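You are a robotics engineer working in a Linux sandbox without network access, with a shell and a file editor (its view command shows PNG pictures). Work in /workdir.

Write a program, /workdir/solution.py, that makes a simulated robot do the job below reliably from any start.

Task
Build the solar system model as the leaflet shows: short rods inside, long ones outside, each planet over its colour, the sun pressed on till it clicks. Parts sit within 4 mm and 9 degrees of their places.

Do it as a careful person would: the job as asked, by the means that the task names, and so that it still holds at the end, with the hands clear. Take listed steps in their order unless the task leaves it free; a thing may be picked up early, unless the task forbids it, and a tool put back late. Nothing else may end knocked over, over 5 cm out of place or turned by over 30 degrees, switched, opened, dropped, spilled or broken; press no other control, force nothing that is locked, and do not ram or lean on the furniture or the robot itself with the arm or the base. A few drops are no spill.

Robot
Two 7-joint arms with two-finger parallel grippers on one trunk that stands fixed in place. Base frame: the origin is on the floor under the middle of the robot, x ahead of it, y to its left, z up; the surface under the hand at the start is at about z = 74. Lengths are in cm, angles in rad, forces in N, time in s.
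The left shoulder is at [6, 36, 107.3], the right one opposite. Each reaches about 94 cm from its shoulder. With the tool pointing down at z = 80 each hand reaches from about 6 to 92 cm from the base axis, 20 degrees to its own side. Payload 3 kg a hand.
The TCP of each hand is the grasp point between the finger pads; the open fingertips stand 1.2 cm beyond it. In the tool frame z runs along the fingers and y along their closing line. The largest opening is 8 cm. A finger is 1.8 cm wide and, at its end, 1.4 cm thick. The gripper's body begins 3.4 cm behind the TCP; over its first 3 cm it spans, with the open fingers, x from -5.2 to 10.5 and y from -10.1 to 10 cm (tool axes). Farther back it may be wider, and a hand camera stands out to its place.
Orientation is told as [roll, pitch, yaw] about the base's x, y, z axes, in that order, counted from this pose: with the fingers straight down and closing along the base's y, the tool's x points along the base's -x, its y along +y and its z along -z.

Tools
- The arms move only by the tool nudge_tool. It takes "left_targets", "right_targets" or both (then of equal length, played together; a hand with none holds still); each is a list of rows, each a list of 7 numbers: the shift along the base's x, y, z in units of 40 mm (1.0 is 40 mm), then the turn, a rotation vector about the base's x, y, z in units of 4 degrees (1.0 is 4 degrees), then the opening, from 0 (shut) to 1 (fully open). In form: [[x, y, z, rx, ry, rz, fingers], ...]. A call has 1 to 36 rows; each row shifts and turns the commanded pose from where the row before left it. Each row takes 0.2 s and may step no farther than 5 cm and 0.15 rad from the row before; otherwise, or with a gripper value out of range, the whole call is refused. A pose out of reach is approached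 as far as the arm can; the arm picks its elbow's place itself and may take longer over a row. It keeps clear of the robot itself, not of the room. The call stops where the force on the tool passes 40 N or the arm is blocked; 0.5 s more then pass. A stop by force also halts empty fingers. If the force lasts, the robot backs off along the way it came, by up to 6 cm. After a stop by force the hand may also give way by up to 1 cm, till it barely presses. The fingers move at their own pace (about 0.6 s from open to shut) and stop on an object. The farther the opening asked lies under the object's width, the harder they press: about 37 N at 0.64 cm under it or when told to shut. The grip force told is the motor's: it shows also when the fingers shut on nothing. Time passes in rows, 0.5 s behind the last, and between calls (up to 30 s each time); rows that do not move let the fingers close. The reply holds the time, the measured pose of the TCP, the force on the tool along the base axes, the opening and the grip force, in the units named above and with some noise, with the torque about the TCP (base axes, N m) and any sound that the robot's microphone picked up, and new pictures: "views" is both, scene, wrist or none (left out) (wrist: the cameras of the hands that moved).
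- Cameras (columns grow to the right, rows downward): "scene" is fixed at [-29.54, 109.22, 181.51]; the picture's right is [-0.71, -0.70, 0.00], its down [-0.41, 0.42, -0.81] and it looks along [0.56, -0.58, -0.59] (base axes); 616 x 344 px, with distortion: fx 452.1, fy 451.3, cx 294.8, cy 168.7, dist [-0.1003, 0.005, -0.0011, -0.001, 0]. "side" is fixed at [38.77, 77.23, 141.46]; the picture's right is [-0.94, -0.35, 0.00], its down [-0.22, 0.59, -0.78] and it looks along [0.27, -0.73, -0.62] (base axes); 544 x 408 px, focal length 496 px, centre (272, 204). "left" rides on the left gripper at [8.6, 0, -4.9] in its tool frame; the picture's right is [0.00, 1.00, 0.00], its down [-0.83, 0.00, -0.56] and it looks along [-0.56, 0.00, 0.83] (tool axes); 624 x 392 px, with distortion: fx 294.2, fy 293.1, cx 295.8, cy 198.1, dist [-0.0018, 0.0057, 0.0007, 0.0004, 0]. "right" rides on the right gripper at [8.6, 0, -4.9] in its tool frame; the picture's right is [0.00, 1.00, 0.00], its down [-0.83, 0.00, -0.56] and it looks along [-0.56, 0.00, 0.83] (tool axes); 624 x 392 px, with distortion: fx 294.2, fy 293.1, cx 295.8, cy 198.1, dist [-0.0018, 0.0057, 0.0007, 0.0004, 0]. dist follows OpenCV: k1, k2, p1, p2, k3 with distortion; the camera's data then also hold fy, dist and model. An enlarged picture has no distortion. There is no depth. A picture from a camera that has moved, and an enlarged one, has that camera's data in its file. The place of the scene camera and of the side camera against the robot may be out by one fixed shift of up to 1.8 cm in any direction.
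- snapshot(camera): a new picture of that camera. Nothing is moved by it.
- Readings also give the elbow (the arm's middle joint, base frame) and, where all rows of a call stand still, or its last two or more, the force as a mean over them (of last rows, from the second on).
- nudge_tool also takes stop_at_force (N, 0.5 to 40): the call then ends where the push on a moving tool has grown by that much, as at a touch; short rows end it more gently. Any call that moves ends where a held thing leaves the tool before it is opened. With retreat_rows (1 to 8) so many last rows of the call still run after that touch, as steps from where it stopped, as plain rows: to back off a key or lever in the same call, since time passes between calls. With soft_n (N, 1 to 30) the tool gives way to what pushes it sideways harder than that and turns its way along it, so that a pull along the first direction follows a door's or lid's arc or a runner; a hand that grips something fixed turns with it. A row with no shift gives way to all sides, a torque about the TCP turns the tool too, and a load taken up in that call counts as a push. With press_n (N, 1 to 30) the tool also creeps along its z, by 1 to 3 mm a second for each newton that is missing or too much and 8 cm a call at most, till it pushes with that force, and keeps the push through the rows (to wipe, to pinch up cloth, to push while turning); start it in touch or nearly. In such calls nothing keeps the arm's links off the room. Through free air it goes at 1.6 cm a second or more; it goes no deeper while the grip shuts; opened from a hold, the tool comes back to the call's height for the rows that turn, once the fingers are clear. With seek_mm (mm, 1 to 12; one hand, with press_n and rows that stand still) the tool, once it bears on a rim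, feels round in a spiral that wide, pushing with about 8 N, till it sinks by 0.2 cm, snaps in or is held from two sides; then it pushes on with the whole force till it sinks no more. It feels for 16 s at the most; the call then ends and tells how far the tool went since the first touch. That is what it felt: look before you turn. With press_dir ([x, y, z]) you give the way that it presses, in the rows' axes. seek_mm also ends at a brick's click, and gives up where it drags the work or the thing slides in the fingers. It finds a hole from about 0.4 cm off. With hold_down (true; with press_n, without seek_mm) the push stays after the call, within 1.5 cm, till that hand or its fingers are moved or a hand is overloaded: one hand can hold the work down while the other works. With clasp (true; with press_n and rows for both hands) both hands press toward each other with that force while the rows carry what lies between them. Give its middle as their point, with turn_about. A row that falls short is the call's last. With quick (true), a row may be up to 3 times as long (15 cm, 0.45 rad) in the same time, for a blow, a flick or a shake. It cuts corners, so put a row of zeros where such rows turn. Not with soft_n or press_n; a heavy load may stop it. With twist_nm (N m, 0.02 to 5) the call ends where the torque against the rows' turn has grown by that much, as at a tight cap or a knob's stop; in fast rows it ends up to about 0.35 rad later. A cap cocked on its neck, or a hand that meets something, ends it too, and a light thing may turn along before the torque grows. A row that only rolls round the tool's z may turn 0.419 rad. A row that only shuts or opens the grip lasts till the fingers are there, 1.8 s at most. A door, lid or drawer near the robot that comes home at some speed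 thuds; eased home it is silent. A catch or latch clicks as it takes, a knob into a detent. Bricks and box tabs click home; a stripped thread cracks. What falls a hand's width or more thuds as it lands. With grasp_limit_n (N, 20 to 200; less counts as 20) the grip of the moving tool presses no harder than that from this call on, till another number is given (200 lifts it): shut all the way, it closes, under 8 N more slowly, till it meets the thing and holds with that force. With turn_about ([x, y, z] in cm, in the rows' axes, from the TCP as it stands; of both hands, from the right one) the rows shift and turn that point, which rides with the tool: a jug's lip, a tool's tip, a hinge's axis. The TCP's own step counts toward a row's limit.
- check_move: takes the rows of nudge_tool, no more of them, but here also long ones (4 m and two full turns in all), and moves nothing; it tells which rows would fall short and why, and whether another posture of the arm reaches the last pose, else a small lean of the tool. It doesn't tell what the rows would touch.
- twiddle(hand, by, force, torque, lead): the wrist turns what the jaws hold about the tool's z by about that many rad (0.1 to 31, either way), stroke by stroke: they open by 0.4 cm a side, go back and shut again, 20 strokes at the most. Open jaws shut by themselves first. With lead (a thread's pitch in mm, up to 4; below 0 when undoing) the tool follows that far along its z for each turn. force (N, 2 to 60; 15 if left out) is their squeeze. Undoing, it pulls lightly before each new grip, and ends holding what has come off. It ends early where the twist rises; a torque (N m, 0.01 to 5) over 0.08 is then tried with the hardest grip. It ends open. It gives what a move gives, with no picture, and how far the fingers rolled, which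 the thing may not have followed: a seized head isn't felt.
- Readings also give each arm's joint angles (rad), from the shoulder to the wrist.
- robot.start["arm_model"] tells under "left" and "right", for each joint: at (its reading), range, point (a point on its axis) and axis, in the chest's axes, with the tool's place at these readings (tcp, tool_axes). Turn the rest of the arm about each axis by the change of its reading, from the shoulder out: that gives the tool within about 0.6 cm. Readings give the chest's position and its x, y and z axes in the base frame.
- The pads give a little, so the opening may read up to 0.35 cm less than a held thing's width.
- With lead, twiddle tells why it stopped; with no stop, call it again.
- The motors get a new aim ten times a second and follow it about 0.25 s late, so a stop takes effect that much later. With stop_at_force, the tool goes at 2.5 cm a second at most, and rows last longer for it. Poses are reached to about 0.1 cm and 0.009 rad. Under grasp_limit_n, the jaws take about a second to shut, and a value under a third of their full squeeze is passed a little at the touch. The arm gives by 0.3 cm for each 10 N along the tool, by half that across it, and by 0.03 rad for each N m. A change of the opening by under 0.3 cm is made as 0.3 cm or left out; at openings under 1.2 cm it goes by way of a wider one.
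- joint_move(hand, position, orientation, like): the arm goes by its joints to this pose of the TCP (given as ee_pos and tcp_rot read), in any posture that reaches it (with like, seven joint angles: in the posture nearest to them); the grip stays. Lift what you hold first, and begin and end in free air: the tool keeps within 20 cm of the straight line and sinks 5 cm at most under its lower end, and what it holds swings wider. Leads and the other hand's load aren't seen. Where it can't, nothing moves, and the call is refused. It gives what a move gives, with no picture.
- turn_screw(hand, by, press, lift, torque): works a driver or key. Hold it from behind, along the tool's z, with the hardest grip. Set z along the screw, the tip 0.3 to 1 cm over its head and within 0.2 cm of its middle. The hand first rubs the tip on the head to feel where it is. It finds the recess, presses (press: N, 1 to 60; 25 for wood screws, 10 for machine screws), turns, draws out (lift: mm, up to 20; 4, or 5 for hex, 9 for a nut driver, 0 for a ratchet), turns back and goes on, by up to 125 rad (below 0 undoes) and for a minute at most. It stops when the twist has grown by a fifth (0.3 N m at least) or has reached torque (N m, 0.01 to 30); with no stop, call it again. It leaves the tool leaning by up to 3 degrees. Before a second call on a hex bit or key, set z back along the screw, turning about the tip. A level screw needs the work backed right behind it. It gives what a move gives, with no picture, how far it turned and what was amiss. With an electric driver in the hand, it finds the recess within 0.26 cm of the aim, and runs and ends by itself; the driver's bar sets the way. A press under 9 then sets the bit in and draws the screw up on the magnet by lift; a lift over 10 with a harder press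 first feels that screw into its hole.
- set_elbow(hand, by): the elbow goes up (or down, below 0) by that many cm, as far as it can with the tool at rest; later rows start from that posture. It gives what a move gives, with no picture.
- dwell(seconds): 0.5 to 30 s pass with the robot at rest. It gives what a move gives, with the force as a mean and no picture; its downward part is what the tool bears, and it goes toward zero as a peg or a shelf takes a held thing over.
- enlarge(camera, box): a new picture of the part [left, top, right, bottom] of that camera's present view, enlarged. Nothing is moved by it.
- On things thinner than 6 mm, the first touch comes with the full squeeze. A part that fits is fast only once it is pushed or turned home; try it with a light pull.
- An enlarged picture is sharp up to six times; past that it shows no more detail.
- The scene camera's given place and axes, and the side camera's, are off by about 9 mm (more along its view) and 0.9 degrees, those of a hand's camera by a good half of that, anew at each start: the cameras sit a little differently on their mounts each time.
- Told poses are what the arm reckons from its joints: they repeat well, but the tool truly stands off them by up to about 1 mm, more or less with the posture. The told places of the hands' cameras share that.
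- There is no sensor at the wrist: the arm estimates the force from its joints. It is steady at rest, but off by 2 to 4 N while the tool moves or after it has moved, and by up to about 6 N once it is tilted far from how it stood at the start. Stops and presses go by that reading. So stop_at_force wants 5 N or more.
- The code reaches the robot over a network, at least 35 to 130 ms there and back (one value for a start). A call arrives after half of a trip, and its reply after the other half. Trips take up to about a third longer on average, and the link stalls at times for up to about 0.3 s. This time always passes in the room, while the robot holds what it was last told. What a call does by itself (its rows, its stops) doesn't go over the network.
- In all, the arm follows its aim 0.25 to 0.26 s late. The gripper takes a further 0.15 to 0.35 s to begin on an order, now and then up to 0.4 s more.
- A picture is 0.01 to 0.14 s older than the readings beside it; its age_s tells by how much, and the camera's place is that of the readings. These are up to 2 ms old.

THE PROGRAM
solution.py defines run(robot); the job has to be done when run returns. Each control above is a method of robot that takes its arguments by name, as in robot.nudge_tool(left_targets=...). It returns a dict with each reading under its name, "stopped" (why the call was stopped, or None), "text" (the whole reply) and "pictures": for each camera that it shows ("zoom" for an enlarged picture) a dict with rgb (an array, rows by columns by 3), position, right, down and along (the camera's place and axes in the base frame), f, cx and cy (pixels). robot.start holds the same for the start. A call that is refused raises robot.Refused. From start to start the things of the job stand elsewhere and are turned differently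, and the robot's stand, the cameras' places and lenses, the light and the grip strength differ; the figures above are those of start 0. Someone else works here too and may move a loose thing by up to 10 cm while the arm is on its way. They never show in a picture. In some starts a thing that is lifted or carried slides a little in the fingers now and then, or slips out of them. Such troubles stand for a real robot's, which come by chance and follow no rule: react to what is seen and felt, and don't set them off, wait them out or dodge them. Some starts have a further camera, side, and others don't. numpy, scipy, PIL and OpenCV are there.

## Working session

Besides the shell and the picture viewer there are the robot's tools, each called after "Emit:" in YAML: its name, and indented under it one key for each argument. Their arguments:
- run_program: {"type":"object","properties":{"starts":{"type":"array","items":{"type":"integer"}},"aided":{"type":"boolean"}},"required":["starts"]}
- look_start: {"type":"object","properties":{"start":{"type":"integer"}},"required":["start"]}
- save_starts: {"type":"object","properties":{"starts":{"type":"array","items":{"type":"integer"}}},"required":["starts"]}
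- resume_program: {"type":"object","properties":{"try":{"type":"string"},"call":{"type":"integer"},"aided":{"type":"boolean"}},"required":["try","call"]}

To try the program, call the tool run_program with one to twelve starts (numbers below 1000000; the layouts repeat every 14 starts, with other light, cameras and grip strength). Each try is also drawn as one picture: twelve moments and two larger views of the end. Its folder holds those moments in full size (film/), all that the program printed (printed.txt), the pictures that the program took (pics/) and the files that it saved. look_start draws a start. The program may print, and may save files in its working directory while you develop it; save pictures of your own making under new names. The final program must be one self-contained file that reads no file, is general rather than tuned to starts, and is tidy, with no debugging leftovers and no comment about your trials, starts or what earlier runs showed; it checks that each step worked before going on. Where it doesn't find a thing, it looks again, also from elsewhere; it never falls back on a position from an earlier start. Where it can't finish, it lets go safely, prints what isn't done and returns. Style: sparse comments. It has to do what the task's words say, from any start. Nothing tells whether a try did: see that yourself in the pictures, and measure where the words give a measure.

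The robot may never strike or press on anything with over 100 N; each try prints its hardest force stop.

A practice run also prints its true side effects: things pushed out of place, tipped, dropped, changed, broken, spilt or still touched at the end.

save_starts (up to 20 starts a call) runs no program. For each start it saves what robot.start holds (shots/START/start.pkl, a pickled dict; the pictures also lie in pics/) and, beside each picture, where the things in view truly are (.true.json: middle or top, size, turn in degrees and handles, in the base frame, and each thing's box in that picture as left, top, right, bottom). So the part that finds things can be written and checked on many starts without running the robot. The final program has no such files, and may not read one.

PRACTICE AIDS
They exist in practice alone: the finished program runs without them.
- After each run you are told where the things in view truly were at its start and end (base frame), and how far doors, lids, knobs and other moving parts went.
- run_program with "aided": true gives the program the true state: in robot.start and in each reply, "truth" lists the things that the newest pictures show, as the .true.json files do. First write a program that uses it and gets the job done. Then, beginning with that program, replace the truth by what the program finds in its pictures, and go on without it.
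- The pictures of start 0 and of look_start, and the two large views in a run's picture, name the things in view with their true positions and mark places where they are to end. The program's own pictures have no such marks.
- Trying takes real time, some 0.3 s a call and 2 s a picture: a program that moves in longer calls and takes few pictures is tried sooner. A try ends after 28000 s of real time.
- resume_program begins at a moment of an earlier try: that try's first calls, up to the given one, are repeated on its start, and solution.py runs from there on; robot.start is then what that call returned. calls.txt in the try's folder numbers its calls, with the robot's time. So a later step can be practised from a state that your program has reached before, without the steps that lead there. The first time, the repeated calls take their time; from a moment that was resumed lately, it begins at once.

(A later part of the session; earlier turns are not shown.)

Emit:
run_program:
  starts: [63,64,65,66,67,68,69,70,71,72,73,74]
  aided: true

```text
start 63: the program ran to its end; ended at 1623 s after 904 calls; force stops 0; side effects: none; picture: runs/036_start63/film.png
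truly, at the start (base frame, cm): model base middle [78.5, 1.0, 79.2], turned -90.0 degrees; short rod middle [68.5, 39.5, 77.3], turned -90.0 degrees; grey planet middle [76.2, 34.5, 75.6], turned 51.0 degrees; short rod middle [68.5, 33.7, 77.3], turned -90.0 degrees; yellow planet middle [72.6, 19.2, 75.9], turned 70.0 degrees; short rod middle [68.5, 27.9, 77.3], turned -90.0 degrees; blue and green planet middle [81.9, 32.3, 76.1], turned -111.0 degrees; short rod middle [68.5, 22.1, 77.3], turned -90.0 degrees; red planet middle [58.3, 34.9, 75.1], turned 152.0 degrees; long rod middle [68.5, -19.5, 79.1], turned -90.0 degrees; striped brown planet middle [73.6, -19.2, 77.1], turned -157.0 degrees; long rod middle [68.5, -25.3, 79.1], turned -90.0 degrees; ringed planet middle [62.9, -39.3, 76.5], turned 150.0 degrees; long rod middle [68.5, -31.1, 79.1], turned -90.0 degrees; teal planet middle [85.5, -20.0, 76.4], turned -90.0 degrees; long rod middle [68.5, -36.9, 79.1], turned -90.0 degrees
truly, at the end (base frame, cm): model base middle [78.5, 1.0, 79.2], turned -90.0 degrees; grey planet middle [73.3, 1.0, 81.6], turned 22.0 degrees; yellow planet middle [83.2, -3.3, 81.6], turned 159.0 degrees; blue and green planet middle [77.8, 8.6, 81.6], turned -142.0 degrees; red planet middle [73.1, -6.0, 81.6], turned -99.0 degrees; long rod middle [84.8, 13.2, 80.9], turned -45.0 degrees; striped brown planet middle [88.9, 2.7, 85.9], turned -171.0 degrees; long rod middle [88.6, 2.7, 80.9], turned -83.0 degrees; ringed planet middle [69.0, 7.1, 85.3], turned 82.0 degrees; long rod middle [81.7, -11.1, 80.9], turned -47.0 degrees; teal planet middle [81.8, -11.1, 85.2], turned -76.0 degrees; long rod middle [69.0, 7.1, 80.9], turned -78.0 degrees; dark blue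 planet middle [84.8, 13.2, 85.1], turned -104.0 degrees; orange sun middle [78.5, 1.0, 84.7], turned 36.0 degrees
cpu 115 done 16

start 64: the program ran to its end; ended at 1703 s after 950 calls; force stops 0; side effects: none; picture: runs/036_start64/film.png
truly, at the start (base frame, cm): model base middle [78.5, -4.0, 79.2], turned -90.0 degrees; short rod middle [68.5, 34.5, 77.3], turned -90.0 degrees; grey planet middle [59.5, 25.5, 75.0], turned -71.0 degrees; short rod middle [68.5, 28.7, 77.3], turned -90.0 degrees; yellow planet middle [76.1, 31.9, 75.9], turned -96.0 degrees; short rod middle [68.5, 22.9, 77.3], turned -90.0 degrees; blue and green planet middle [63.1, 31.5, 76.1], turned -85.0 degrees; short rod middle [68.5, 17.1, 77.3], turned -90.0 degrees; red planet middle [58.9, 15.5, 75.1], turned -163.0 degrees; long rod middle [68.5, -24.5, 79.1], turned -90.0 degrees; striped brown planet middle [77.0, -25.0, 77.1], turned -90.0 degrees; long rod middle [68.5, -30.3, 79.1], turned -90.0 degrees; ringed planet middle [72.3, -48.4, 75.9], turned 16.0 degrees; long rod middle [68.5, -36.1, 79.1], turned -90.0 degrees; teal planet middle [85.5, -25.0, 76.4], turned -90.0 degrees; long rod middle [68.5, -41.9, 79.1], turned -90.0 degrees
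truly, at the end (base frame, cm): model base middle [78.5, -4.0, 79.2], turned -90.0 degrees; short rod middle [73.3, -4.0, 79.1], turned -139.0 degrees; grey planet middle [73.3, -4.0, 81.6], turned -125.0 degrees; short rod middle [77.8, 3.6, 79.1], turned 37.0 degrees; yellow planet middle [83.3, -8.3, 81.6], turned -153.0 degrees; short rod middle [73.2, -11.0, 79.1], turned -150.0 degrees; blue and green planet middle [77.8, 3.6, 81.6], turned -132.0 degrees; short rod middle [83.3, -8.3, 79.1], turned -71.0 degrees; red planet middle [73.2, -11.0, 81.6], turned -163.0 degrees; long rod middle [84.8, 8.2, 80.9], turned -113.0 degrees; striped brown planet middle [88.5, -2.3, 85.9], turned 82.0 degrees; long rod middle [88.5, -2.2, 80.9], turned 22.0 degrees; ringed planet middle [69.0, 2.1, 85.3], turned 141.0 degrees; long rod middle [81.8, -16.0, 80.9], turned -55.0 degrees; teal planet middle [81.8, -16.0, 85.2], turned -68.0 degrees; long rod middle [69.0, 2.1, 80.9], turned -83.0 degrees
cpu 186 done 17

start 65: the program ran to its end; ended at 1058 s after 584 calls; force stops 0; side effects: none; picture: runs/036_start65/film.png
truly, at the start (base frame, cm): model base middle [78.5, -9.0, 79.2], turned -90.0 degrees; short rod middle [68.5, 29.5, 77.3], turned -90.0 degrees; grey planet middle [63.7, 10.0, 75.6], turned -90.0 degrees; short rod middle [68.5, 23.7, 77.3], turned -90.0 degrees; yellow planet middle [64.4, 22.7, 75.9], turned 155.0 degrees; short rod middle [68.5, 17.9, 77.3], turned -90.0 degrees; blue and green planet middle [58.6, 19.1, 75.5], turned -172.0 degrees; short rod middle [68.5, 12.1, 77.3], turned -90.0 degrees; red planet middle [74.2, 19.8, 75.7], turned 28.0 degrees; long rod middle [68.5, -29.5, 79.1], turned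 -90.0 degrees; striped brown planet middle [76.4, -35.4, 77.1], turned -126.0 degrees; long rod middle [68.5, -35.3, 79.1], turned -90.0 degrees; ringed planet middle [59.5, -49.1, 75.9], turned 138.0 degrees; long rod middle [68.5, -41.1, 79.1], turned -90.0 degrees; teal planet middle [85.5, -30.0, 76.4], turned -90.0 degrees; long rod middle [68.5, -46.9, 79.1], turned -90.0 degrees
truly, at the end (base frame, cm): model base middle [78.5, -9.0, 79.2], turned -90.0 degrees; short rod middle [73.3, -8.9, 79.1], turned -160.0 degrees; grey planet middle [73.3, -8.9, 81.6], turned -90.0 degrees; short rod middle [77.8, -1.4, 79.1], turned 0.0 degrees; yellow planet middle [83.2, -13.3, 81.6], turned -94.0 degrees; short rod middle [73.2, -15.9, 79.1], turned -103.0 degrees; blue and green planet middle [77.8, -1.4, 81.6], turned 173.0 degrees; short rod middle [83.2, -13.3, 79.1], turned -98.0 degrees; red planet middle [73.1, -16.0, 81.6], turned -16.0 degrees; long rod middle [84.8, 3.2, 80.9], turned 8.0 degrees; striped brown planet middle [88.5, -7.2, 85.9], turned -155.0 degrees; long rod middle [88.5, -7.2, 80.9], turned -22.0 degrees; ringed planet middle [69.0, -2.9, 85.3], turned 138.0 degrees; long rod middle [81.7, -21.1, 80.9], turned -93.0 degrees; teal planet middle [81.7, -21.0, 85.2], turned -105.0 degrees; long rod middle [69.0, -2.9, 80.9], turned -75.0 degrees
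cpu 82 done 17

start 66: the program ran to its end; ended at 1416 s after 842 calls; force stops 0; side effects: solar mercury on the floor; solar saturn on the floor; picture: runs/036_start66/film.png
truly, at the start (base frame, cm): model base middle [78.5, 11.0, 79.2], turned -90.0 degrees; short rod middle [68.5, 49.5, 77.3], turned -90.0 degrees; grey planet middle [59.3, 29.0, 75.0], turned 177.0 degrees; short rod middle [68.5, 43.7, 77.3], turned -90.0 degrees; yellow planet middle [57.4, 40.4, 75.3], turned 23.0 degrees; short rod middle [68.5, 37.9, 77.3], turned -90.0 degrees; blue and green planet middle [73.3, 42.6, 76.1], turned 179.0 degrees; short rod middle [68.5, 32.1, 77.3], turned -90.0 degrees; red planet middle [62.7, 41.6, 75.7], turned 173.0 degrees; long rod middle [68.5, -9.5, 79.1], turned -90.0 degrees; striped brown planet middle [62.9, -23.1, 77.1], turned -35.0 degrees; long rod middle [68.5, -15.3, 79.1], turned -90.0 degrees; ringed planet middle [76.6, -37.3, 75.9], turned 77.0 degrees; long rod middle [68.5, -21.1, 79.1], turned -90.0 degrees; teal planet middle [84.5, -12.0, 76.4], turned 87.0 degrees; long rod middle [68.5, -26.9, 79.1], turned -90.0 degrees
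truly, at the end (base frame, cm): model base middle [78.5, 11.0, 79.2], turned -90.0 degrees; short rod middle [73.3, 11.0, 79.1], turned -162.0 degrees; grey planet middle [-40.0, 74.9, 1.0], turned 142.0 degrees; yellow planet middle [83.2, 6.7, 81.6], turned 106.0 degrees; blue and green planet middle [77.8, 18.6, 81.6], turned -113.0 degrees; red planet middle [73.1, 4.1, 81.6], turned -171.0 degrees; long rod middle [84.8, 23.2, 80.9], turned -67.0 degrees; striped brown planet middle [88.5, 12.9, 85.9], turned -43.0 degrees; long rod middle [88.5, 12.8, 80.9], turned -82.0 degrees; ringed planet middle [74.7, -16.5, 2.0], turned -113.0 degrees; long rod middle [81.7, -1.0, 80.9], turned -90.0 degrees; teal planet middle [81.8, -1.0, 85.2], turned 95.0 degrees; long rod middle [69.0, 17.1, 80.9], turned -52.0 degrees; dark blue planet middle [84.8, 23.2, 85.1], turned 175.0 degrees; orange sun middle [78.5, 11.0, 84.7], turned -128.0 degrees
cpu 106 done 15

start 67: the program ran to its end; ended at 1230 s after 656 calls; force stops 0; side effects: none; picture: runs/036_start67/film.png
truly, at the start (base frame, cm): model base middle [78.5, 11.0, 79.2], turned -90.0 degrees; short rod middle [68.5, 49.5, 77.3], turned -90.0 degrees; grey planet middle [58.9, 38.4, 75.0], turned -178.0 degrees; short rod middle [68.5, 43.7, 77.3], turned -90.0 degrees; yellow planet middle [58.3, 48.9, 75.3], turned -33.0 degrees; short rod middle [68.5, 37.9, 77.3], turned -90.0 degrees; blue and green planet middle [80.0, 35.7, 76.1], turned -168.0 degrees; short rod middle [68.5, 32.1, 77.3], turned -90.0 degrees; red planet middle [75.6, 47.6, 75.7], turned -71.0 degrees; long rod middle [68.5, -9.5, 79.1], turned -90.0 degrees; striped brown planet middle [77.1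, -14.0, 77.1], turned -21.0 degrees; long rod middle [68.5, -15.3, 79.1], turned -90.0 degrees; ringed planet middle [79.9, -29.3, 76.5], turned -74.0 degrees; long rod middle [68.5, -21.1, 79.1], turned -90.0 degrees; teal planet middle [85.5, -10.0, 76.4], turned -90.0 degrees; long rod middle [68.5, -26.9, 79.1], turned -90.0 degrees
truly, at the end (base frame, cm): model base middle [78.7, 11.1, 79.2], turned -90.0 degrees; short rod middle [73.5, 11.1, 79.1], turned -157.0 degrees; grey planet middle [73.5, 11.1, 81.6], turned -155.0 degrees; short rod middle [78.1, 18.7, 79.1], turned -29.0 degrees; yellow planet middle [83.4, 6.7, 81.6], turned 20.0 degrees; short rod middle [73.4, 4.1, 79.1], turned -85.0 degrees; blue and green planet middle [78.1, 18.7, 81.6], turned 152.0 degrees; short rod middle [83.4, 6.7, 79.1], turned -40.0 degrees; red planet middle [73.4, 4.1, 81.6], turned -49.0 degrees; long rod middle [85.1, 23.3, 80.9], turned -66.0 degrees; striped brown planet middle [88.7, 12.9, 85.9], turned -6.0 degrees; long rod middle [88.7, 12.9, 80.9], turned -83.0 degrees; ringed planet middle [69.2, 17.1, 85.3], turned -51.0 degrees; long rod middle [82.0, -1.0, 80.9], turned -38.0 degrees; teal planet middle [81.9, -1.0, 85.2], turned -83.0 degrees; long rod middle [69.2, 17.2, 80.9], turned -120.0 degrees
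cpu 117 done 17

start 68: the program ran to its end; ended at 2026 s after 1095 calls; force stops 0; side effects: none; picture: runs/036_start68/film.png
truly, at the start (base frame, cm): model base middle [78.5, -9.0, 79.2], turned -90.0 degrees; short rod middle [68.5, 29.5, 77.3], turned -90.0 degrees; grey planet middle [86.6, 27.8, 75.6], turned 111.0 degrees; short rod middle [68.5, 23.7, 77.3], turned -90.0 degrees; yellow planet middle [76.4, 19.0, 75.9], turned -6.0 degrees; short rod middle [68.5, 17.9, 77.3], turned -90.0 degrees; blue and green planet middle [77.0, 12.2, 76.1], turned -150.0 degrees; short rod middle [68.5, 12.1, 77.3], turned -90.0 degrees; red planet middle [58.6, 9.3, 75.1], turned -42.0 degrees; long rod middle [68.5, -29.5, 79.1], turned -90.0 degrees; striped brown planet middle [62.7, -32.6, 77.1], turned -174.0 degrees; long rod middle [68.5, -35.3, 79.1], turned -90.0 degrees; ringed planet middle [85.2, -52.6, 75.9], turned -85.0 degrees; long rod middle [68.5, -41.1, 79.1], turned -90.0 degrees; teal planet middle [83.6, -29.0, 76.4], turned -26.0 degrees; long rod middle [68.5, -46.9, 79.1], turned -90.0 degrees
truly, at the end (base frame, cm): model base middle [78.5, -9.0, 79.2], turned -90.0 degrees; short rod middle [73.3, -9.0, 79.1], turned -160.0 degrees; grey planet middle [73.3, -9.0, 81.6], turned -161.0 degrees; short rod middle [77.9, -1.4, 79.1], turned 22.0 degrees; yellow planet middle [83.2, -13.3, 81.6], turned -3.0 degrees; short rod middle [73.1, -16.0, 79.1], turned -45.0 degrees; blue and green planet middle [77.9, -1.4, 81.6], turned 157.0 degrees; short rod middle [83.2, -13.3, 79.1], turned -94.0 degrees; red planet middle [73.1, -16.0, 81.6], turned -50.0 degrees; long rod middle [84.8, 3.2, 80.9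], turned 7.0 degrees; striped brown planet middle [88.4, -7.3, 85.9], turned -98.0 degrees; long rod middle [88.4, -7.3, 80.9], turned -21.0 degrees; ringed planet middle [69.0, -2.9, 85.3], turned -29.0 degrees; long rod middle [81.7, -21.1, 80.9], turned -53.0 degrees; teal planet middle [81.8, -21.1, 85.2], turned -63.0 degrees; long rod middle [69.0, -2.9, 80.9], turned -76.0 degrees
cpu 170 done 17

start 69: the program ran to its end; ended at 951 s after 537 calls; force stops 0; side effects: none; picture: runs/036_start69/film.png
truly, at the start (base frame, cm): model base middle [79.4, -10.5, 79.2], turned -90.0 degrees; short rod middle [69.4, 28.0, 77.3], turned -90.0 degrees; grey planet middle [86.5, 8.2, 75.6], turned -112.0 degrees; short rod middle [69.4, 22.2, 77.3], turned -90.0 degrees; yellow planet middle [73.3, 18.0, 75.9], turned 89.0 degrees; short rod middle [69.4, 16.4, 77.3], turned -90.0 degrees; blue and green planet middle [56.9, 6.9, 75.5], turned 43.0 degrees; short rod middle [69.4, 10.6, 77.3], turned -90.0 degrees; red planet middle [78.3, 21.8, 75.7], turned -99.0 degrees; long rod middle [69.4, -31.0, 79.1], turned -90.0 degrees; striped brown planet middle [75.2, -32.4, 77.1], turned 168.0 degrees; long rod middle [69.4, -36.8, 79.1], turned -90.0 degrees; ringed planet middle [60.7, -51.4, 76.0], turned -104.0 degrees; long rod middle [69.4, -42.6, 79.1], turned -90.0 degrees; teal planet middle [86.4, -31.5, 76.4], turned -90.0 degrees; long rod middle [69.4, -48.4, 79.1], turned -90.0 degrees
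truly, at the end (base frame, cm): model base middle [79.4, -10.5, 79.2], turned -90.0 degrees; short rod middle [78.8, -2.9, 79.1], turned -71.0 degrees; grey planet middle [74.2, -10.5, 81.6], turned -64.0 degrees; short rod middle [74.2, -10.5, 79.1], turned -128.0 degrees; yellow planet middle [84.1, -14.8, 81.6], turned 134.0 degrees; blue and green planet middle [78.8, -2.9, 81.6], turned 55.0 degrees; short rod middle [84.1, -14.8, 79.1], turned -99.0 degrees; red planet middle [74.1, -17.4, 81.6], turned -122.0 degrees; long rod middle [85.7, 1.7, 80.9], turned 3.0 degrees; striped brown planet middle [89.3, -8.8, 85.9], turned 153.0 degrees; long rod middle [89.3, -8.7, 80.9], turned -55.0 degrees; ringed planet middle [69.9, -4.4, 85.3], turned 41.0 degrees; long rod middle [82.7, -22.5, 80.9], turned -55.0 degrees; teal planet middle [82.7, -22.5, 85.2], turned -67.0 degrees; long rod middle [69.9, -4.4, 80.9], turned -78.0 degrees; dark blue planet middle [85.8, 1.7, 85.1], turned 101.0 degrees
cpu 66 done 17

start 70: the program ran to its end; ended at 1822 s after 1044 calls; force stops 0; side effects: none; picture: runs/036_start70/film.png
truly, at the start (base frame, cm): model base middle [78.5, 6.0, 79.2], turned -90.0 degrees; short rod middle [68.5, 44.5, 77.3], turned -90.0 degrees; grey planet middle [85.5, 25.4, 75.6], turned -20.0 degrees; short rod middle [68.5, 38.7, 77.3], turned -90.0 degrees; yellow planet middle [72.8, 25.4, 75.9], turned 97.0 degrees; short rod middle [68.5, 32.9, 77.3], turned -90.0 degrees; blue and green planet middle [76.6, 42.5, 76.1], turned 91.0 degrees; short rod middle [68.5, 27.1, 77.3], turned -90.0 degrees; red planet middle [56.2, 35.1, 75.1], turned 43.0 degrees; long rod middle [68.5, -14.5, 79.1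], turned -90.0 degrees; striped brown planet middle [59.3, -26.7, 76.5], turned -116.0 degrees; long rod middle [68.5, -20.3, 79.1], turned -90.0 degrees; ringed planet middle [84.3, -33.5, 76.5], turned 36.0 degrees; long rod middle [68.5, -26.1, 79.1], turned -90.0 degrees; teal planet middle [85.5, -15.0, 76.4], turned -90.0 degrees; long rod middle [68.5, -31.9, 79.1], turned -90.0 degrees
truly, at the end (base frame, cm): model base middle [78.6, 6.0, 79.2], turned -90.0 degrees; short rod middle [73.4, 6.0, 79.1], turned -159.0 degrees; grey planet middle [73.4, 6.0, 81.6], turned -70.0 degrees; short rod middle [77.9, 13.6, 79.1], turned -30.0 degrees; yellow planet middle [83.3, 1.7, 81.6], turned 104.0 degrees; short rod middle [73.2, -0.9, 79.1], turned -127.0 degrees; blue and green planet middle [77.9, 13.6, 81.6], turned 143.0 degrees; short rod middle [83.3, 1.7, 79.1], turned -36.0 degrees; red planet middle [73.2, -0.9, 81.6], turned 65.0 degrees; long rod middle [84.9, 18.2, 80.9], turned -48.0 degrees; striped brown planet middle [88.6, 7.8, 85.9], turned 46.0 degrees; long rod middle [88.5, 7.8, 80.9], turned -82.0 degrees; ringed planet middle [69.0, 12.1, 85.3], turned 36.0 degrees; long rod middle [81.8, -6.0, 80.9], turned -45.0 degrees; teal planet middle [81.8, -6.1, 85.2], turned -68.0 degrees; long rod middle [69.0, 12.1, 80.9], turned -67.0 degrees
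cpu 127 done 17

start 71: the program ran to its end; ended at 1089 s after 628 calls; force stops 0; side effects: none; picture: runs/036_start71/film.png
truly, at the start (base frame, cm): model base middle [78.5, 6.0, 79.2], turned -90.0 degrees; short rod middle [68.5, 44.5, 77.3], turned -90.0 degrees; grey planet middle [72.2, 39.8, 75.6], turned -142.0 degrees; short rod middle [68.5, 38.7, 77.3], turned -90.0 degrees; yellow planet middle [86.3, 33.4, 75.9], turned -53.0 degrees; short rod middle [68.5, 32.9, 77.3], turned -90.0 degrees; blue and green planet middle [58.0, 23.7, 75.5], turned 164.0 degrees; short rod middle [68.5, 27.1, 77.3], turned -90.0 degrees; red planet middle [59.5, 32.9, 75.1], turned -64.0 degrees; long rod middle [68.5, -14.5, 79.1], turned -90.0 degrees; striped brown planet middle [73.7, -17.5, 77.1], turned -122.0 degrees; long rod middle [68.5, -20.3, 79.1], turned -90.0 degrees; ringed planet middle [85.7, -32.6, 76.5], turned 63.0 degrees; long rod middle [68.5, -26.1, 79.1], turned -90.0 degrees; teal planet middle [85.5, -15.0, 76.4], turned -90.0 degrees; long rod middle [68.5, -31.9, 79.1], turned -90.0 degrees
truly, at the end (base frame, cm): model base middle [78.5, 6.1, 79.2], turned -90.0 degrees; short rod middle [73.4, 6.1, 79.1], turned 0.0 degrees; grey planet middle [73.4, 6.0, 81.6], turned -179.0 degrees; short rod middle [77.9, 13.6, 79.1], turned -30.0 degrees; yellow planet middle [83.3, 1.7, 81.6], turned -61.0 degrees; short rod middle [73.2, -0.9, 79.1], turned -128.0 degrees; blue and green planet middle [77.9, 13.7, 81.6], turned -166.0 degrees; short rod middle [83.3, 1.7, 79.1], turned -35.0 degrees; red planet middle [73.2, -0.9, 81.6], turned 38.0 degrees; long rod middle [84.9, 18.2, 80.9], turned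 -59.0 degrees; striped brown planet middle [88.6, 8.0, 85.9], turned -129.0 degrees; long rod middle [88.5, 7.9, 80.9], turned -73.0 degrees; ringed planet middle [69.0, 12.1, 85.3], turned 63.0 degrees; long rod middle [81.8, -6.0, 80.9], turned -48.0 degrees; teal planet middle [81.8, -6.0, 85.2], turned -67.0 degrees; long rod middle [69.0, 12.1, 80.9], turned -67.0 degrees
cpu 62 done 17

start 72: the program ran to its end; ended at 1253 s after 716 calls; force stops 0; side effects: solar uranus on the floor; picture: runs/036_start72/film.png
truly, at the start (base frame, cm): model base middle [78.5, -9.0, 79.2], turned -90.0 degrees; short rod middle [68.5, 29.5, 77.3], turned -90.0 degrees; grey planet middle [73.5, 16.1, 75.6], turned -94.0 degrees; short rod middle [68.5, 23.7, 77.3], turned -90.0 degrees; yellow planet middle [59.0, 6.9, 75.3], turned -67.0 degrees; short rod middle [68.5, 17.9, 77.3], turned -90.0 degrees; blue and green planet middle [73.3, 10.0, 76.1], turned 107.0 degrees; short rod middle [68.5, 12.1, 77.3], turned -90.0 degrees; red planet middle [76.3, 21.3, 75.7], turned 126.0 degrees; long rod middle [68.5, -29.5, 79.1], turned -90.0 degrees; striped brown planet middle [73.3, -32.9, 77.1], turned -10.0 degrees; long rod middle [68.5, -35.3, 79.1], turned -90.0 degrees; ringed planet middle [82.3, -47.8, 76.5], turned 84.0 degrees; long rod middle [68.5, -41.1, 79.1], turned -90.0 degrees; teal planet middle [85.5, -30.0, 76.4], turned -90.0 degrees; long rod middle [68.5, -46.9, 79.1], turned -90.0 degrees
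truly, at the end (base frame, cm): model base middle [78.5, -9.0, 79.2], turned -90.0 degrees; short rod middle [73.3, -9.0, 79.1], turned -160.0 degrees; grey planet middle [73.3, -9.0, 81.6], turned -64.0 degrees; short rod middle [77.8, -1.4, 79.1], turned 5.0 degrees; yellow planet middle [83.2, -13.3, 81.6], turned -82.0 degrees; short rod middle [73.1, -15.9, 79.1], turned -45.0 degrees; blue and green planet middle [77.8, -1.4, 81.6], turned 84.0 degrees; short rod middle [83.2, -13.3, 79.1], turned -110.0 degrees; red planet middle [73.1, -16.0, 81.6], turned 66.0 degrees; long rod middle [84.8, 3.2, 80.9], turned 7.0 degrees; striped brown planet middle [88.4, -7.3, 85.9], turned 5.0 degrees; long rod middle [88.4, -7.2, 80.9], turned -31.0 degrees; ringed planet middle [69.0, -2.9, 85.3], turned 69.0 degrees; long rod middle [81.8, -21.0, 80.9], turned -55.0 degrees; teal planet middle [57.2, -73.3, 1.8], turned -30.0 degrees; long rod middle [69.0, -2.9, 80.9], turned -75.0 degrees
cpu 91 done 16

start 73: the program ran to its end; ended at 1065 s after 600 calls; force stops 0; side effects: none; picture: runs/036_start73/film.png
truly, at the start (base frame, cm): model base middle [78.5, 1.0, 79.2], turned -90.0 degrees; short rod middle [68.5, 39.5, 77.3], turned -90.0 degrees; grey planet middle [62.8, 20.5, 75.6], turned 14.0 degrees; short rod middle [68.5, 33.7, 77.3], turned -90.0 degrees; yellow planet middle [82.4, 20.8, 75.9], turned 32.0 degrees; short rod middle [68.5, 27.9, 77.3], turned -90.0 degrees; blue and green planet middle [73.6, 28.9, 76.1], turned -114.0 degrees; short rod middle [68.5, 22.1, 77.3], turned -90.0 degrees; red planet middle [84.2, 32.4, 75.7], turned 100.0 degrees; long rod middle [68.5, -19.5, 79.1], turned -90.0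 degrees; striped brown planet middle [79.6, -18.8, 77.1], turned -84.0 degrees; long rod middle [68.5, -25.3, 79.1], turned -90.0 degrees; ringed planet middle [85.6, -43.4, 75.9], turned -113.0 degrees; long rod middle [68.5, -31.1, 79.1], turned -90.0 degrees; teal planet middle [86.3, -25.4, 76.4], turned -67.0 degrees; long rod middle [68.5, -36.9, 79.1], turned -90.0 degrees
truly, at the end (base frame, cm): model base middle [78.5, 1.0, 79.2], turned -90.0 degrees; short rod middle [73.3, 1.0, 79.1], turned -157.0 degrees; grey planet middle [73.3, 1.0, 81.6], turned 19.0 degrees; short rod middle [77.9, 8.6, 79.1], turned -15.0 degrees; yellow planet middle [83.2, -3.3, 81.6], turned 139.0 degrees; short rod middle [73.2, -5.9, 79.1], turned -115.0 degrees; blue and green planet middle [77.8, 8.6, 81.6], turned -69.0 degrees; short rod middle [83.2, -3.3, 79.1], turned -25.0 degrees; red planet middle [73.2, -6.0, 81.6], turned 107.0 degrees; long rod middle [84.8, 13.2, 80.9], turned -47.0 degrees; striped brown planet middle [88.6, 2.9, 85.9], turned -152.0 degrees; long rod middle [88.5, 2.8, 80.9], turned -83.0 degrees; ringed planet middle [69.0, 7.1, 85.3], turned -69.0 degrees; long rod middle [81.8, -11.1, 80.9], turned -45.0 degrees; teal planet middle [81.8, -11.1, 85.2], turned -37.0 degrees; long rod middle [69.0, 7.1, 80.9], turned -78.0 degrees
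cpu 69 done 17

start 74: the program ran to its end; ended at 1706 s after 967 calls; force stops 0; side effects: none; picture: runs/036_start74/film.png
truly, at the start (base frame, cm): model base middle [78.5, 11.0, 79.2], turned -90.0 degrees; short rod middle [68.5, 49.5, 77.3], turned -90.0 degrees; grey planet middle [85.7, 48.3, 75.6], turned -149.0 degrees; short rod middle [68.5, 43.7, 77.3], turned -90.0 degrees; yellow planet middle [72.8, 44.8, 75.9], turned 65.0 degrees; short rod middle [68.5, 37.9, 77.3], turned -90.0 degrees; blue and green planet middle [59.4, 44.2, 75.5], turned 54.0 degrees; short rod middle [68.5, 32.1, 77.3], turned -90.0 degrees; red planet middle [78.7, 47.1, 75.7], turned 76.0 degrees; long rod middle [68.5, -9.5, 79.1], turned -90.0 degrees; striped brown planet middle [59.1, -23.4, 76.5], turned -63.0 degrees; long rod middle [68.5, -15.3, 79.1], turned -90.0 degrees; ringed planet middle [74.3, -32.8, 75.9], turned -147.0 degrees; long rod middle [68.5, -21.1, 79.1], turned -90.0 degrees; teal planet middle [84.7, -8.1, 76.4], turned -45.0 degrees; long rod middle [68.5, -26.9, 79.1], turned -90.0 degrees
truly, at the end (base frame, cm): model base middle [78.5, 11.0, 79.2], turned -90.0 degrees; short rod middle [73.3, 11.0, 79.1], turned -21.0 degrees; grey planet middle [73.3, 11.0, 81.6], turned 109.0 degrees; short rod middle [77.8, 18.6, 79.1], turned -30.0 degrees; yellow planet middle [83.2, 6.7, 81.6], turned 56.0 degrees; short rod middle [73.2, 4.1, 79.1], turned -133.0 degrees; blue and green planet middle [77.8, 18.6, 81.6], turned 106.0 degrees; short rod middle [83.2, 6.7, 79.1], turned -20.0 degrees; red planet middle [73.2, 4.1, 81.6], turned 92.0 degrees; long rod middle [84.8, 23.2, 80.9], turned -66.0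 degrees; striped brown planet middle [88.6, 12.7, 85.9], turned 178.0 degrees; long rod middle [88.5, 12.8, 80.9], turned -83.0 degrees; ringed planet middle [68.9, 17.2, 85.3], turned -80.0 degrees; long rod middle [81.8, -1.0, 80.9], turned -40.0 degrees; teal planet middle [91.2, -8.6, 76.4], turned -164.0 degrees; long rod middle [69.0, 17.1, 80.9], turned -120.0 degrees
cpu 157 done 16
```

```bash
cd /workdir; for s in 63 64 65 66 67 68 69 70 71 72 73 74; do echo "== $s"; grep "PRINT\|RESEAT\|CRASH\|UNWIND\|BLOCKER\|HARNESS\|SEARCH" runs/036_start$s/log.txt | sed 's/; trying again//; s/PRINT //; s/\[[0-9]*s /[/' | cut -c1-90 | head -40 | tr '\n' '|'; echo; done
```

```text
== 63
[#174] Mercury is not where it was|[#180]   SEARCH Mercury [76.48, 24.81, 75.32] [0.0, 0.0, 1.0]|[#226] HARNESS drop Venus [81.58, -5.18, 87.47]|[#228] Venus slipped from the fingers|[#234]   SEARCH Venus [81.59, -5.15, 77.57] [0.0, 0.0, 1.0]|[#234]   BLOCKER of Venus ('a short rod', '[73.22, -5.92, 79.07]')|[#490] HARNESS drop a long rod [80.09, -11.27, 86.91]|[#492] a long rod slipped from the fingers|[#509]   SEARCH a long rod [79.99, -11.19, 80.82] [0.0, 0.0, 1.0]|[#701]   RESEAT Jupiter|[#715]   RESEAT Jupiter|[#772]   RESEAT Jupiter|[#786]   RESEAT Jupiter|[#843]   RESEAT Jupiter|[#857]   RESEAT Jupiter|[#904] not done: Jupiter|
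== 64
[#247] Venus slipped from the fingers|[#259]   SEARCH Venus [73.93, -1.02, 77.75] [-0.17, -0.45, -0.88]|[#259]   BLOCKER of Venus ('a short rod', '[77.84, 3.67, 79.06]')|[#386] HARNESS drop Earth [74.95, 5.33, 87.12]|[#388] Earth slipped from the fingers|[#394]   SEARCH Earth [67.47, 5.73, 77.71] [0.0, 0.0, 1.0]|[#454] Earth does not go down|[#498] Earth lies otherwise than it did|[#678] Jupiter slipped from the fingers|[#684]   SEARCH Jupiter [71.87, -25.82, 77.07] [-0.49, 0.08, -0.87]|[#786] Saturn slipped from the fingers|[#792]   SEARCH Saturn [66.56, -45.47, 76.51] [0.7, 0.31, -0.64]|[#796] Saturn lies otherwise than it did|[#821] Saturn does not go down|[#950] the model is built|
== 65
[#113] HARNESS drop a short rod [73.47, -16.04, 86.03]|[#115] a short rod slipped from the fingers|[#127]   SEARCH a short rod [69.59, -14.68, 76.7] [-0.96, 0.28, 0.0]|[#453] HARNESS drop Uranus [78.98, -20.17, 91.88]|[#455] Uranus slipped from the fingers|[#461]   SEARCH Uranus [79.04, -20.11, 77.95] [0.0, 0.0, 1.0]|[#461]   BLOCKER of Uranus ('a long rod', '[81.81, -20.95, 80.8]')|[#584] the model is built|
== 66
[#199] HARNESS drop Mercury [71.99, 11.55, 86.51]|[#201] Mercury slipped from the fingers|[#244]   SEARCH Mercury False [0.0, 0.0, 1.0]|[#244] Mercury is not in sight|[#285]   SEARCH Mercury False [0.0, 0.0, 1.0]|[#285] Mercury is not in sight|[#340]   SEARCH Mercury False [0.0, 0.0, 1.0]|[#340] Mercury is not in sight|[#381]   SEARCH Mercury False [0.0, 0.0, 1.0]|[#381] Mercury is not in sight|[#573] Saturn has turned in the fingers|[#576] HARNESS drop Saturn [67.78, 15.22, 92.1]|[#578] Saturn slipped from the fingers|[#621]   SEARCH Saturn False [0.0, 0.0, 1.0]|[#621] Saturn is not in sight|[#662]   SEARCH Saturn False [0.0, 0.0, 1.0]|[#662] Saturn is not in sight|[#714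]   SEARCH Saturn False [0.0, 0.0, 1.0]|[#714] Saturn is not in sight|[#755]   SEARCH Saturn False [0.0, 0.0, 1.0]|[#755] Saturn is not in sight|[#842] not done: Mercury, Saturn|
== 67
[#121] HARNESS drop a short rod [71.6, 4.12, 84.98]|[#123] a short rod slipped from the fingers|[#132]   SEARCH a short rod [71.63, 4.11, 79.1] [0.0, 0.0, 1.0]|[#301] HARNESS drop Earth [76.54, 16.79, 87.74]|[#303] Earth slipped from the fingers|[#312]   SEARCH Earth [73.08, 13.32, 77.94] [-0.0, -0.0, -1.0]|[#312]   BLOCKER of Earth ('Mercury', '[73.4, 10.98, 81.4]')|[#656] the model is built|
== 68
[#192] HARNESS drop Mercury [72.83, -7.26, 87.11]|[#194] Mercury slipped from the fingers|[#206]   SEARCH Mercury [75.25, -4.72, 77.41] [0.03, -0.03, -1.0]|[#313] HARNESS drop Venus [83.78, -11.55, 87.14]|[#315] Venus slipped from the fingers|[#328]   SEARCH Venus [88.72, 12.3, 75.77] [0.0, 0.0, 1.0]|[#418] Venus does not go down|[#503] Venus is not where it was|[#509]   SEARCH Venus [72.11, -6.6, 77.57] [0.0, 0.0, 1.0]|[#581] Venus does not go down|[#700] Venus does not go down|[#933] Jupiter slipped from the fingers|[#939]   SEARCH Jupiter [55.11, -23.41, 76.47] [0.83, 0.08, 0.55]|[#996]   RESEAT Jupiter|[#1095] the model is built|
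== 69
[#190] HARNESS drop Mercury [71.59, -9.67, 86.52]|[#192] Mercury slipped from the fingers|[#200]   SEARCH Mercury [71.63, -9.7, 77.15] [0.0, 0.0, 1.0]|[#332] HARNESS drop a long rod [87.62, -9.58, 86.48]|[#334] a long rod slipped from the fingers|[#343]   SEARCH a long rod [87.61, -9.52, 80.85] [0.0, 0.0, 1.0]|[#537] the model is built|
== 70
[#66] the sun slipped from the fingers|[#72]   SEARCH the sun [77.43, -19.3, 77.43] [0.09, 0.52, -0.85]|[#198] the sun does not go down|[#235]   SEARCH the sun [75.35, 2.48, 79.04] [0.0, 0.0, 1.0]|[#374] the sun does not go down|[#400] the sun is not where it was|[#416]   SEARCH the sun [73.22, -28.11, 77.24] [0.0, 0.0, 1.0]|[#474] the sun does not go down|[#608] Mercury has turned in the fingers|[#611] HARNESS drop Mercury [72.76, 4.68, 87.73]|[#613] Mercury slipped from the fingers|[#617]   SEARCH Mercury [72.65, 5.98, 81.39] [0.0, 0.0, 1.0]|[#621] Mercury is not where it was|[#632]   SEARCH Mercury [61.02, -6.64, 74.74] [0.0, 0.0, 1.0]|[#823] Jupiter is not where it was|[#831]   SEARCH Jupiter [55.94, -17.75, 76.49] [0.12, 0.5, -0.86]|[#1028]   RESEAT Jupiter|[#1044] the model is built|
== 71
[#153] a short rod does not go down|[#250] HARNESS drop a short rod [74.22, 8.01, 84.81]|[#252] a short rod slipped from the fingers|[#262]   SEARCH a short rod [74.11, 8.05, 79.08] [0.0, 0.0, 1.0]|[#380] HARNESS drop Mars [71.43, 0.36, 88.0]|[#382] Mars slipped from the fingers|[#394]   SEARCH Mars [71.52, 0.5, 77.38] [0.0, 0.0, 1.0]|[#628] the model is built|
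== 72
[#143] HARNESS drop a short rod [76.26, -3.39, 84.48]|[#145] a short rod slipped from the fingers|[#156]   SEARCH a short rod [76.3, -3.28, 79.07] [0.0, 0.0, 1.0]|[#457] HARNESS drop Uranus [81.67, -22.8, 92.45]|[#459] Uranus slipped from the fingers|[#501]   SEARCH Uranus False [0.0, 0.0, 1.0]|[#501] Uranus is not in sight|[#543]   SEARCH Uranus False [0.0, 0.0, 1.0]|[#543] Uranus is not in sight|[#586]   SEARCH Uranus False [0.0, 0.0, 1.0]|[#586] Uranus is not in sight|[#628]   SEARCH Uranus False [0.0, 0.0, 1.0]|[#628] Uranus is not in sight|[#716] not done: Uranus|
== 73
[#144] a short rod does not go down|[#412] HARNESS drop a long rod [67.08, 8.97, 87.54]|[#414] a long rod slipped from the fingers|[#422]   SEARCH a long rod [66.97, 9.0, 80.83] [0.0, 0.0, 1.0]|[#502] the fingers do not get down to Saturn|[#600] the model is built|
== 74
[#196] HARNESS drop Mercury [72.94, 11.99, 87.69]|[#198] Mercury slipped from the fingers|[#207]   SEARCH Mercury [66.51, 26.93, 75.34] [0.0, 0.0, 1.0]|[#271] Mercury does not go down|[#302] Mercury slipped from the fingers|[#308]   SEARCH Mercury [66.92, 14.99, 77.14] [0.0, 0.0, 1.0]|[#368] Mercury does not go down|[#381] the left hand fell short|[#385] Mercury slipped from the fingers|[#393]   SEARCH Mercury [67.27, 5.79, 77.43] [0.62, -0.06, -0.78]|[#480] HARNESS drop Venus [82.28, 6.13, 89.14]|[#482] Venus slipped from the fingers|[#491]   SEARCH Venus [76.87, 3.35, 77.78] [-0.16, -0.37, -0.91]|[#491]   BLOCKER of Venus ('a short rod', '[73.18, 4.02, 79.09]')|[#759] Jupiter slipped from the fingers|[#767]   SEARCH Jupiter [83.88, -17.5, 77.09] [-0.38, -0.32, -0.87]|[#857] Uranus is not where it was|[#863]   SEARCH Uranus [91.23, -8.72, 76.38] [-0.02, 0.45, -0.89]|[#863]   BLOCKER of Uranus None|[#863] no hand gets at Uranus|[#866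]   BLOCKER of Uranus None|[#866] no hand gets at Uranus|[#869]   BLOCKER of Uranus None|[#869] no hand gets at Uranus|[#872]   BLOCKER of Uranus None|[#872] no hand gets at Uranus|[#875]   BLOCKER of Uranus None|[#875] no hand gets at Uranus|[#878]   BLOCKER of Uranus None|[#878] no hand gets at Uranus|[#881]   BLOCKER of Uranus None|[#881] no hand gets at Uranus|[#884]   BLOCKER of Uranus None|[#884] no hand gets at Uranus|[#951]   RESEAT Jupiter|[#967] not done: Uranus|
```

```bash
cd /workdir; ls; ls runs | tail -30; wc -l src/*
```

```text
awk.py
core.py
dead.py
dv.py
ed.py
fit0.py
kin.py
lg.py
lib0.py
loose_test.py
mc.py
mc2.py
mc3.py
mk.py
mont.py
pics
runs
shots
solution.py
src
src_028
src_034
start0
study.py
study2.py
t_drop.py
t_j.py
t_lean.py
t_log.py
t_rod.py
t_survey.py
t_tip.py
tab.py
033_start46
033_start47
033_start48
033_start49
033_start50
034_start47
035_start51
035_start52
035_start53
035_start54
035_start55
035_start56
035_start57
035_start58
035_start59
035_start60
035_start61
035_start62
036_start63
036_start64
036_start65
036_start66
036_start67
036_start68
036_start69
036_start70
036_start71
036_start72
036_start73
036_start74
   121 src/a_head.py
   213 src/b_arm.py
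    69 src/c_shot.py
   167 src/d_fit.py
    68 src/e_base.py
   204 src/f_parts.py
   144 src/g_find.py
   136 src/h_close.py
   208 src/i_plan.py
   719 src/j_build.py
  2049 total
```

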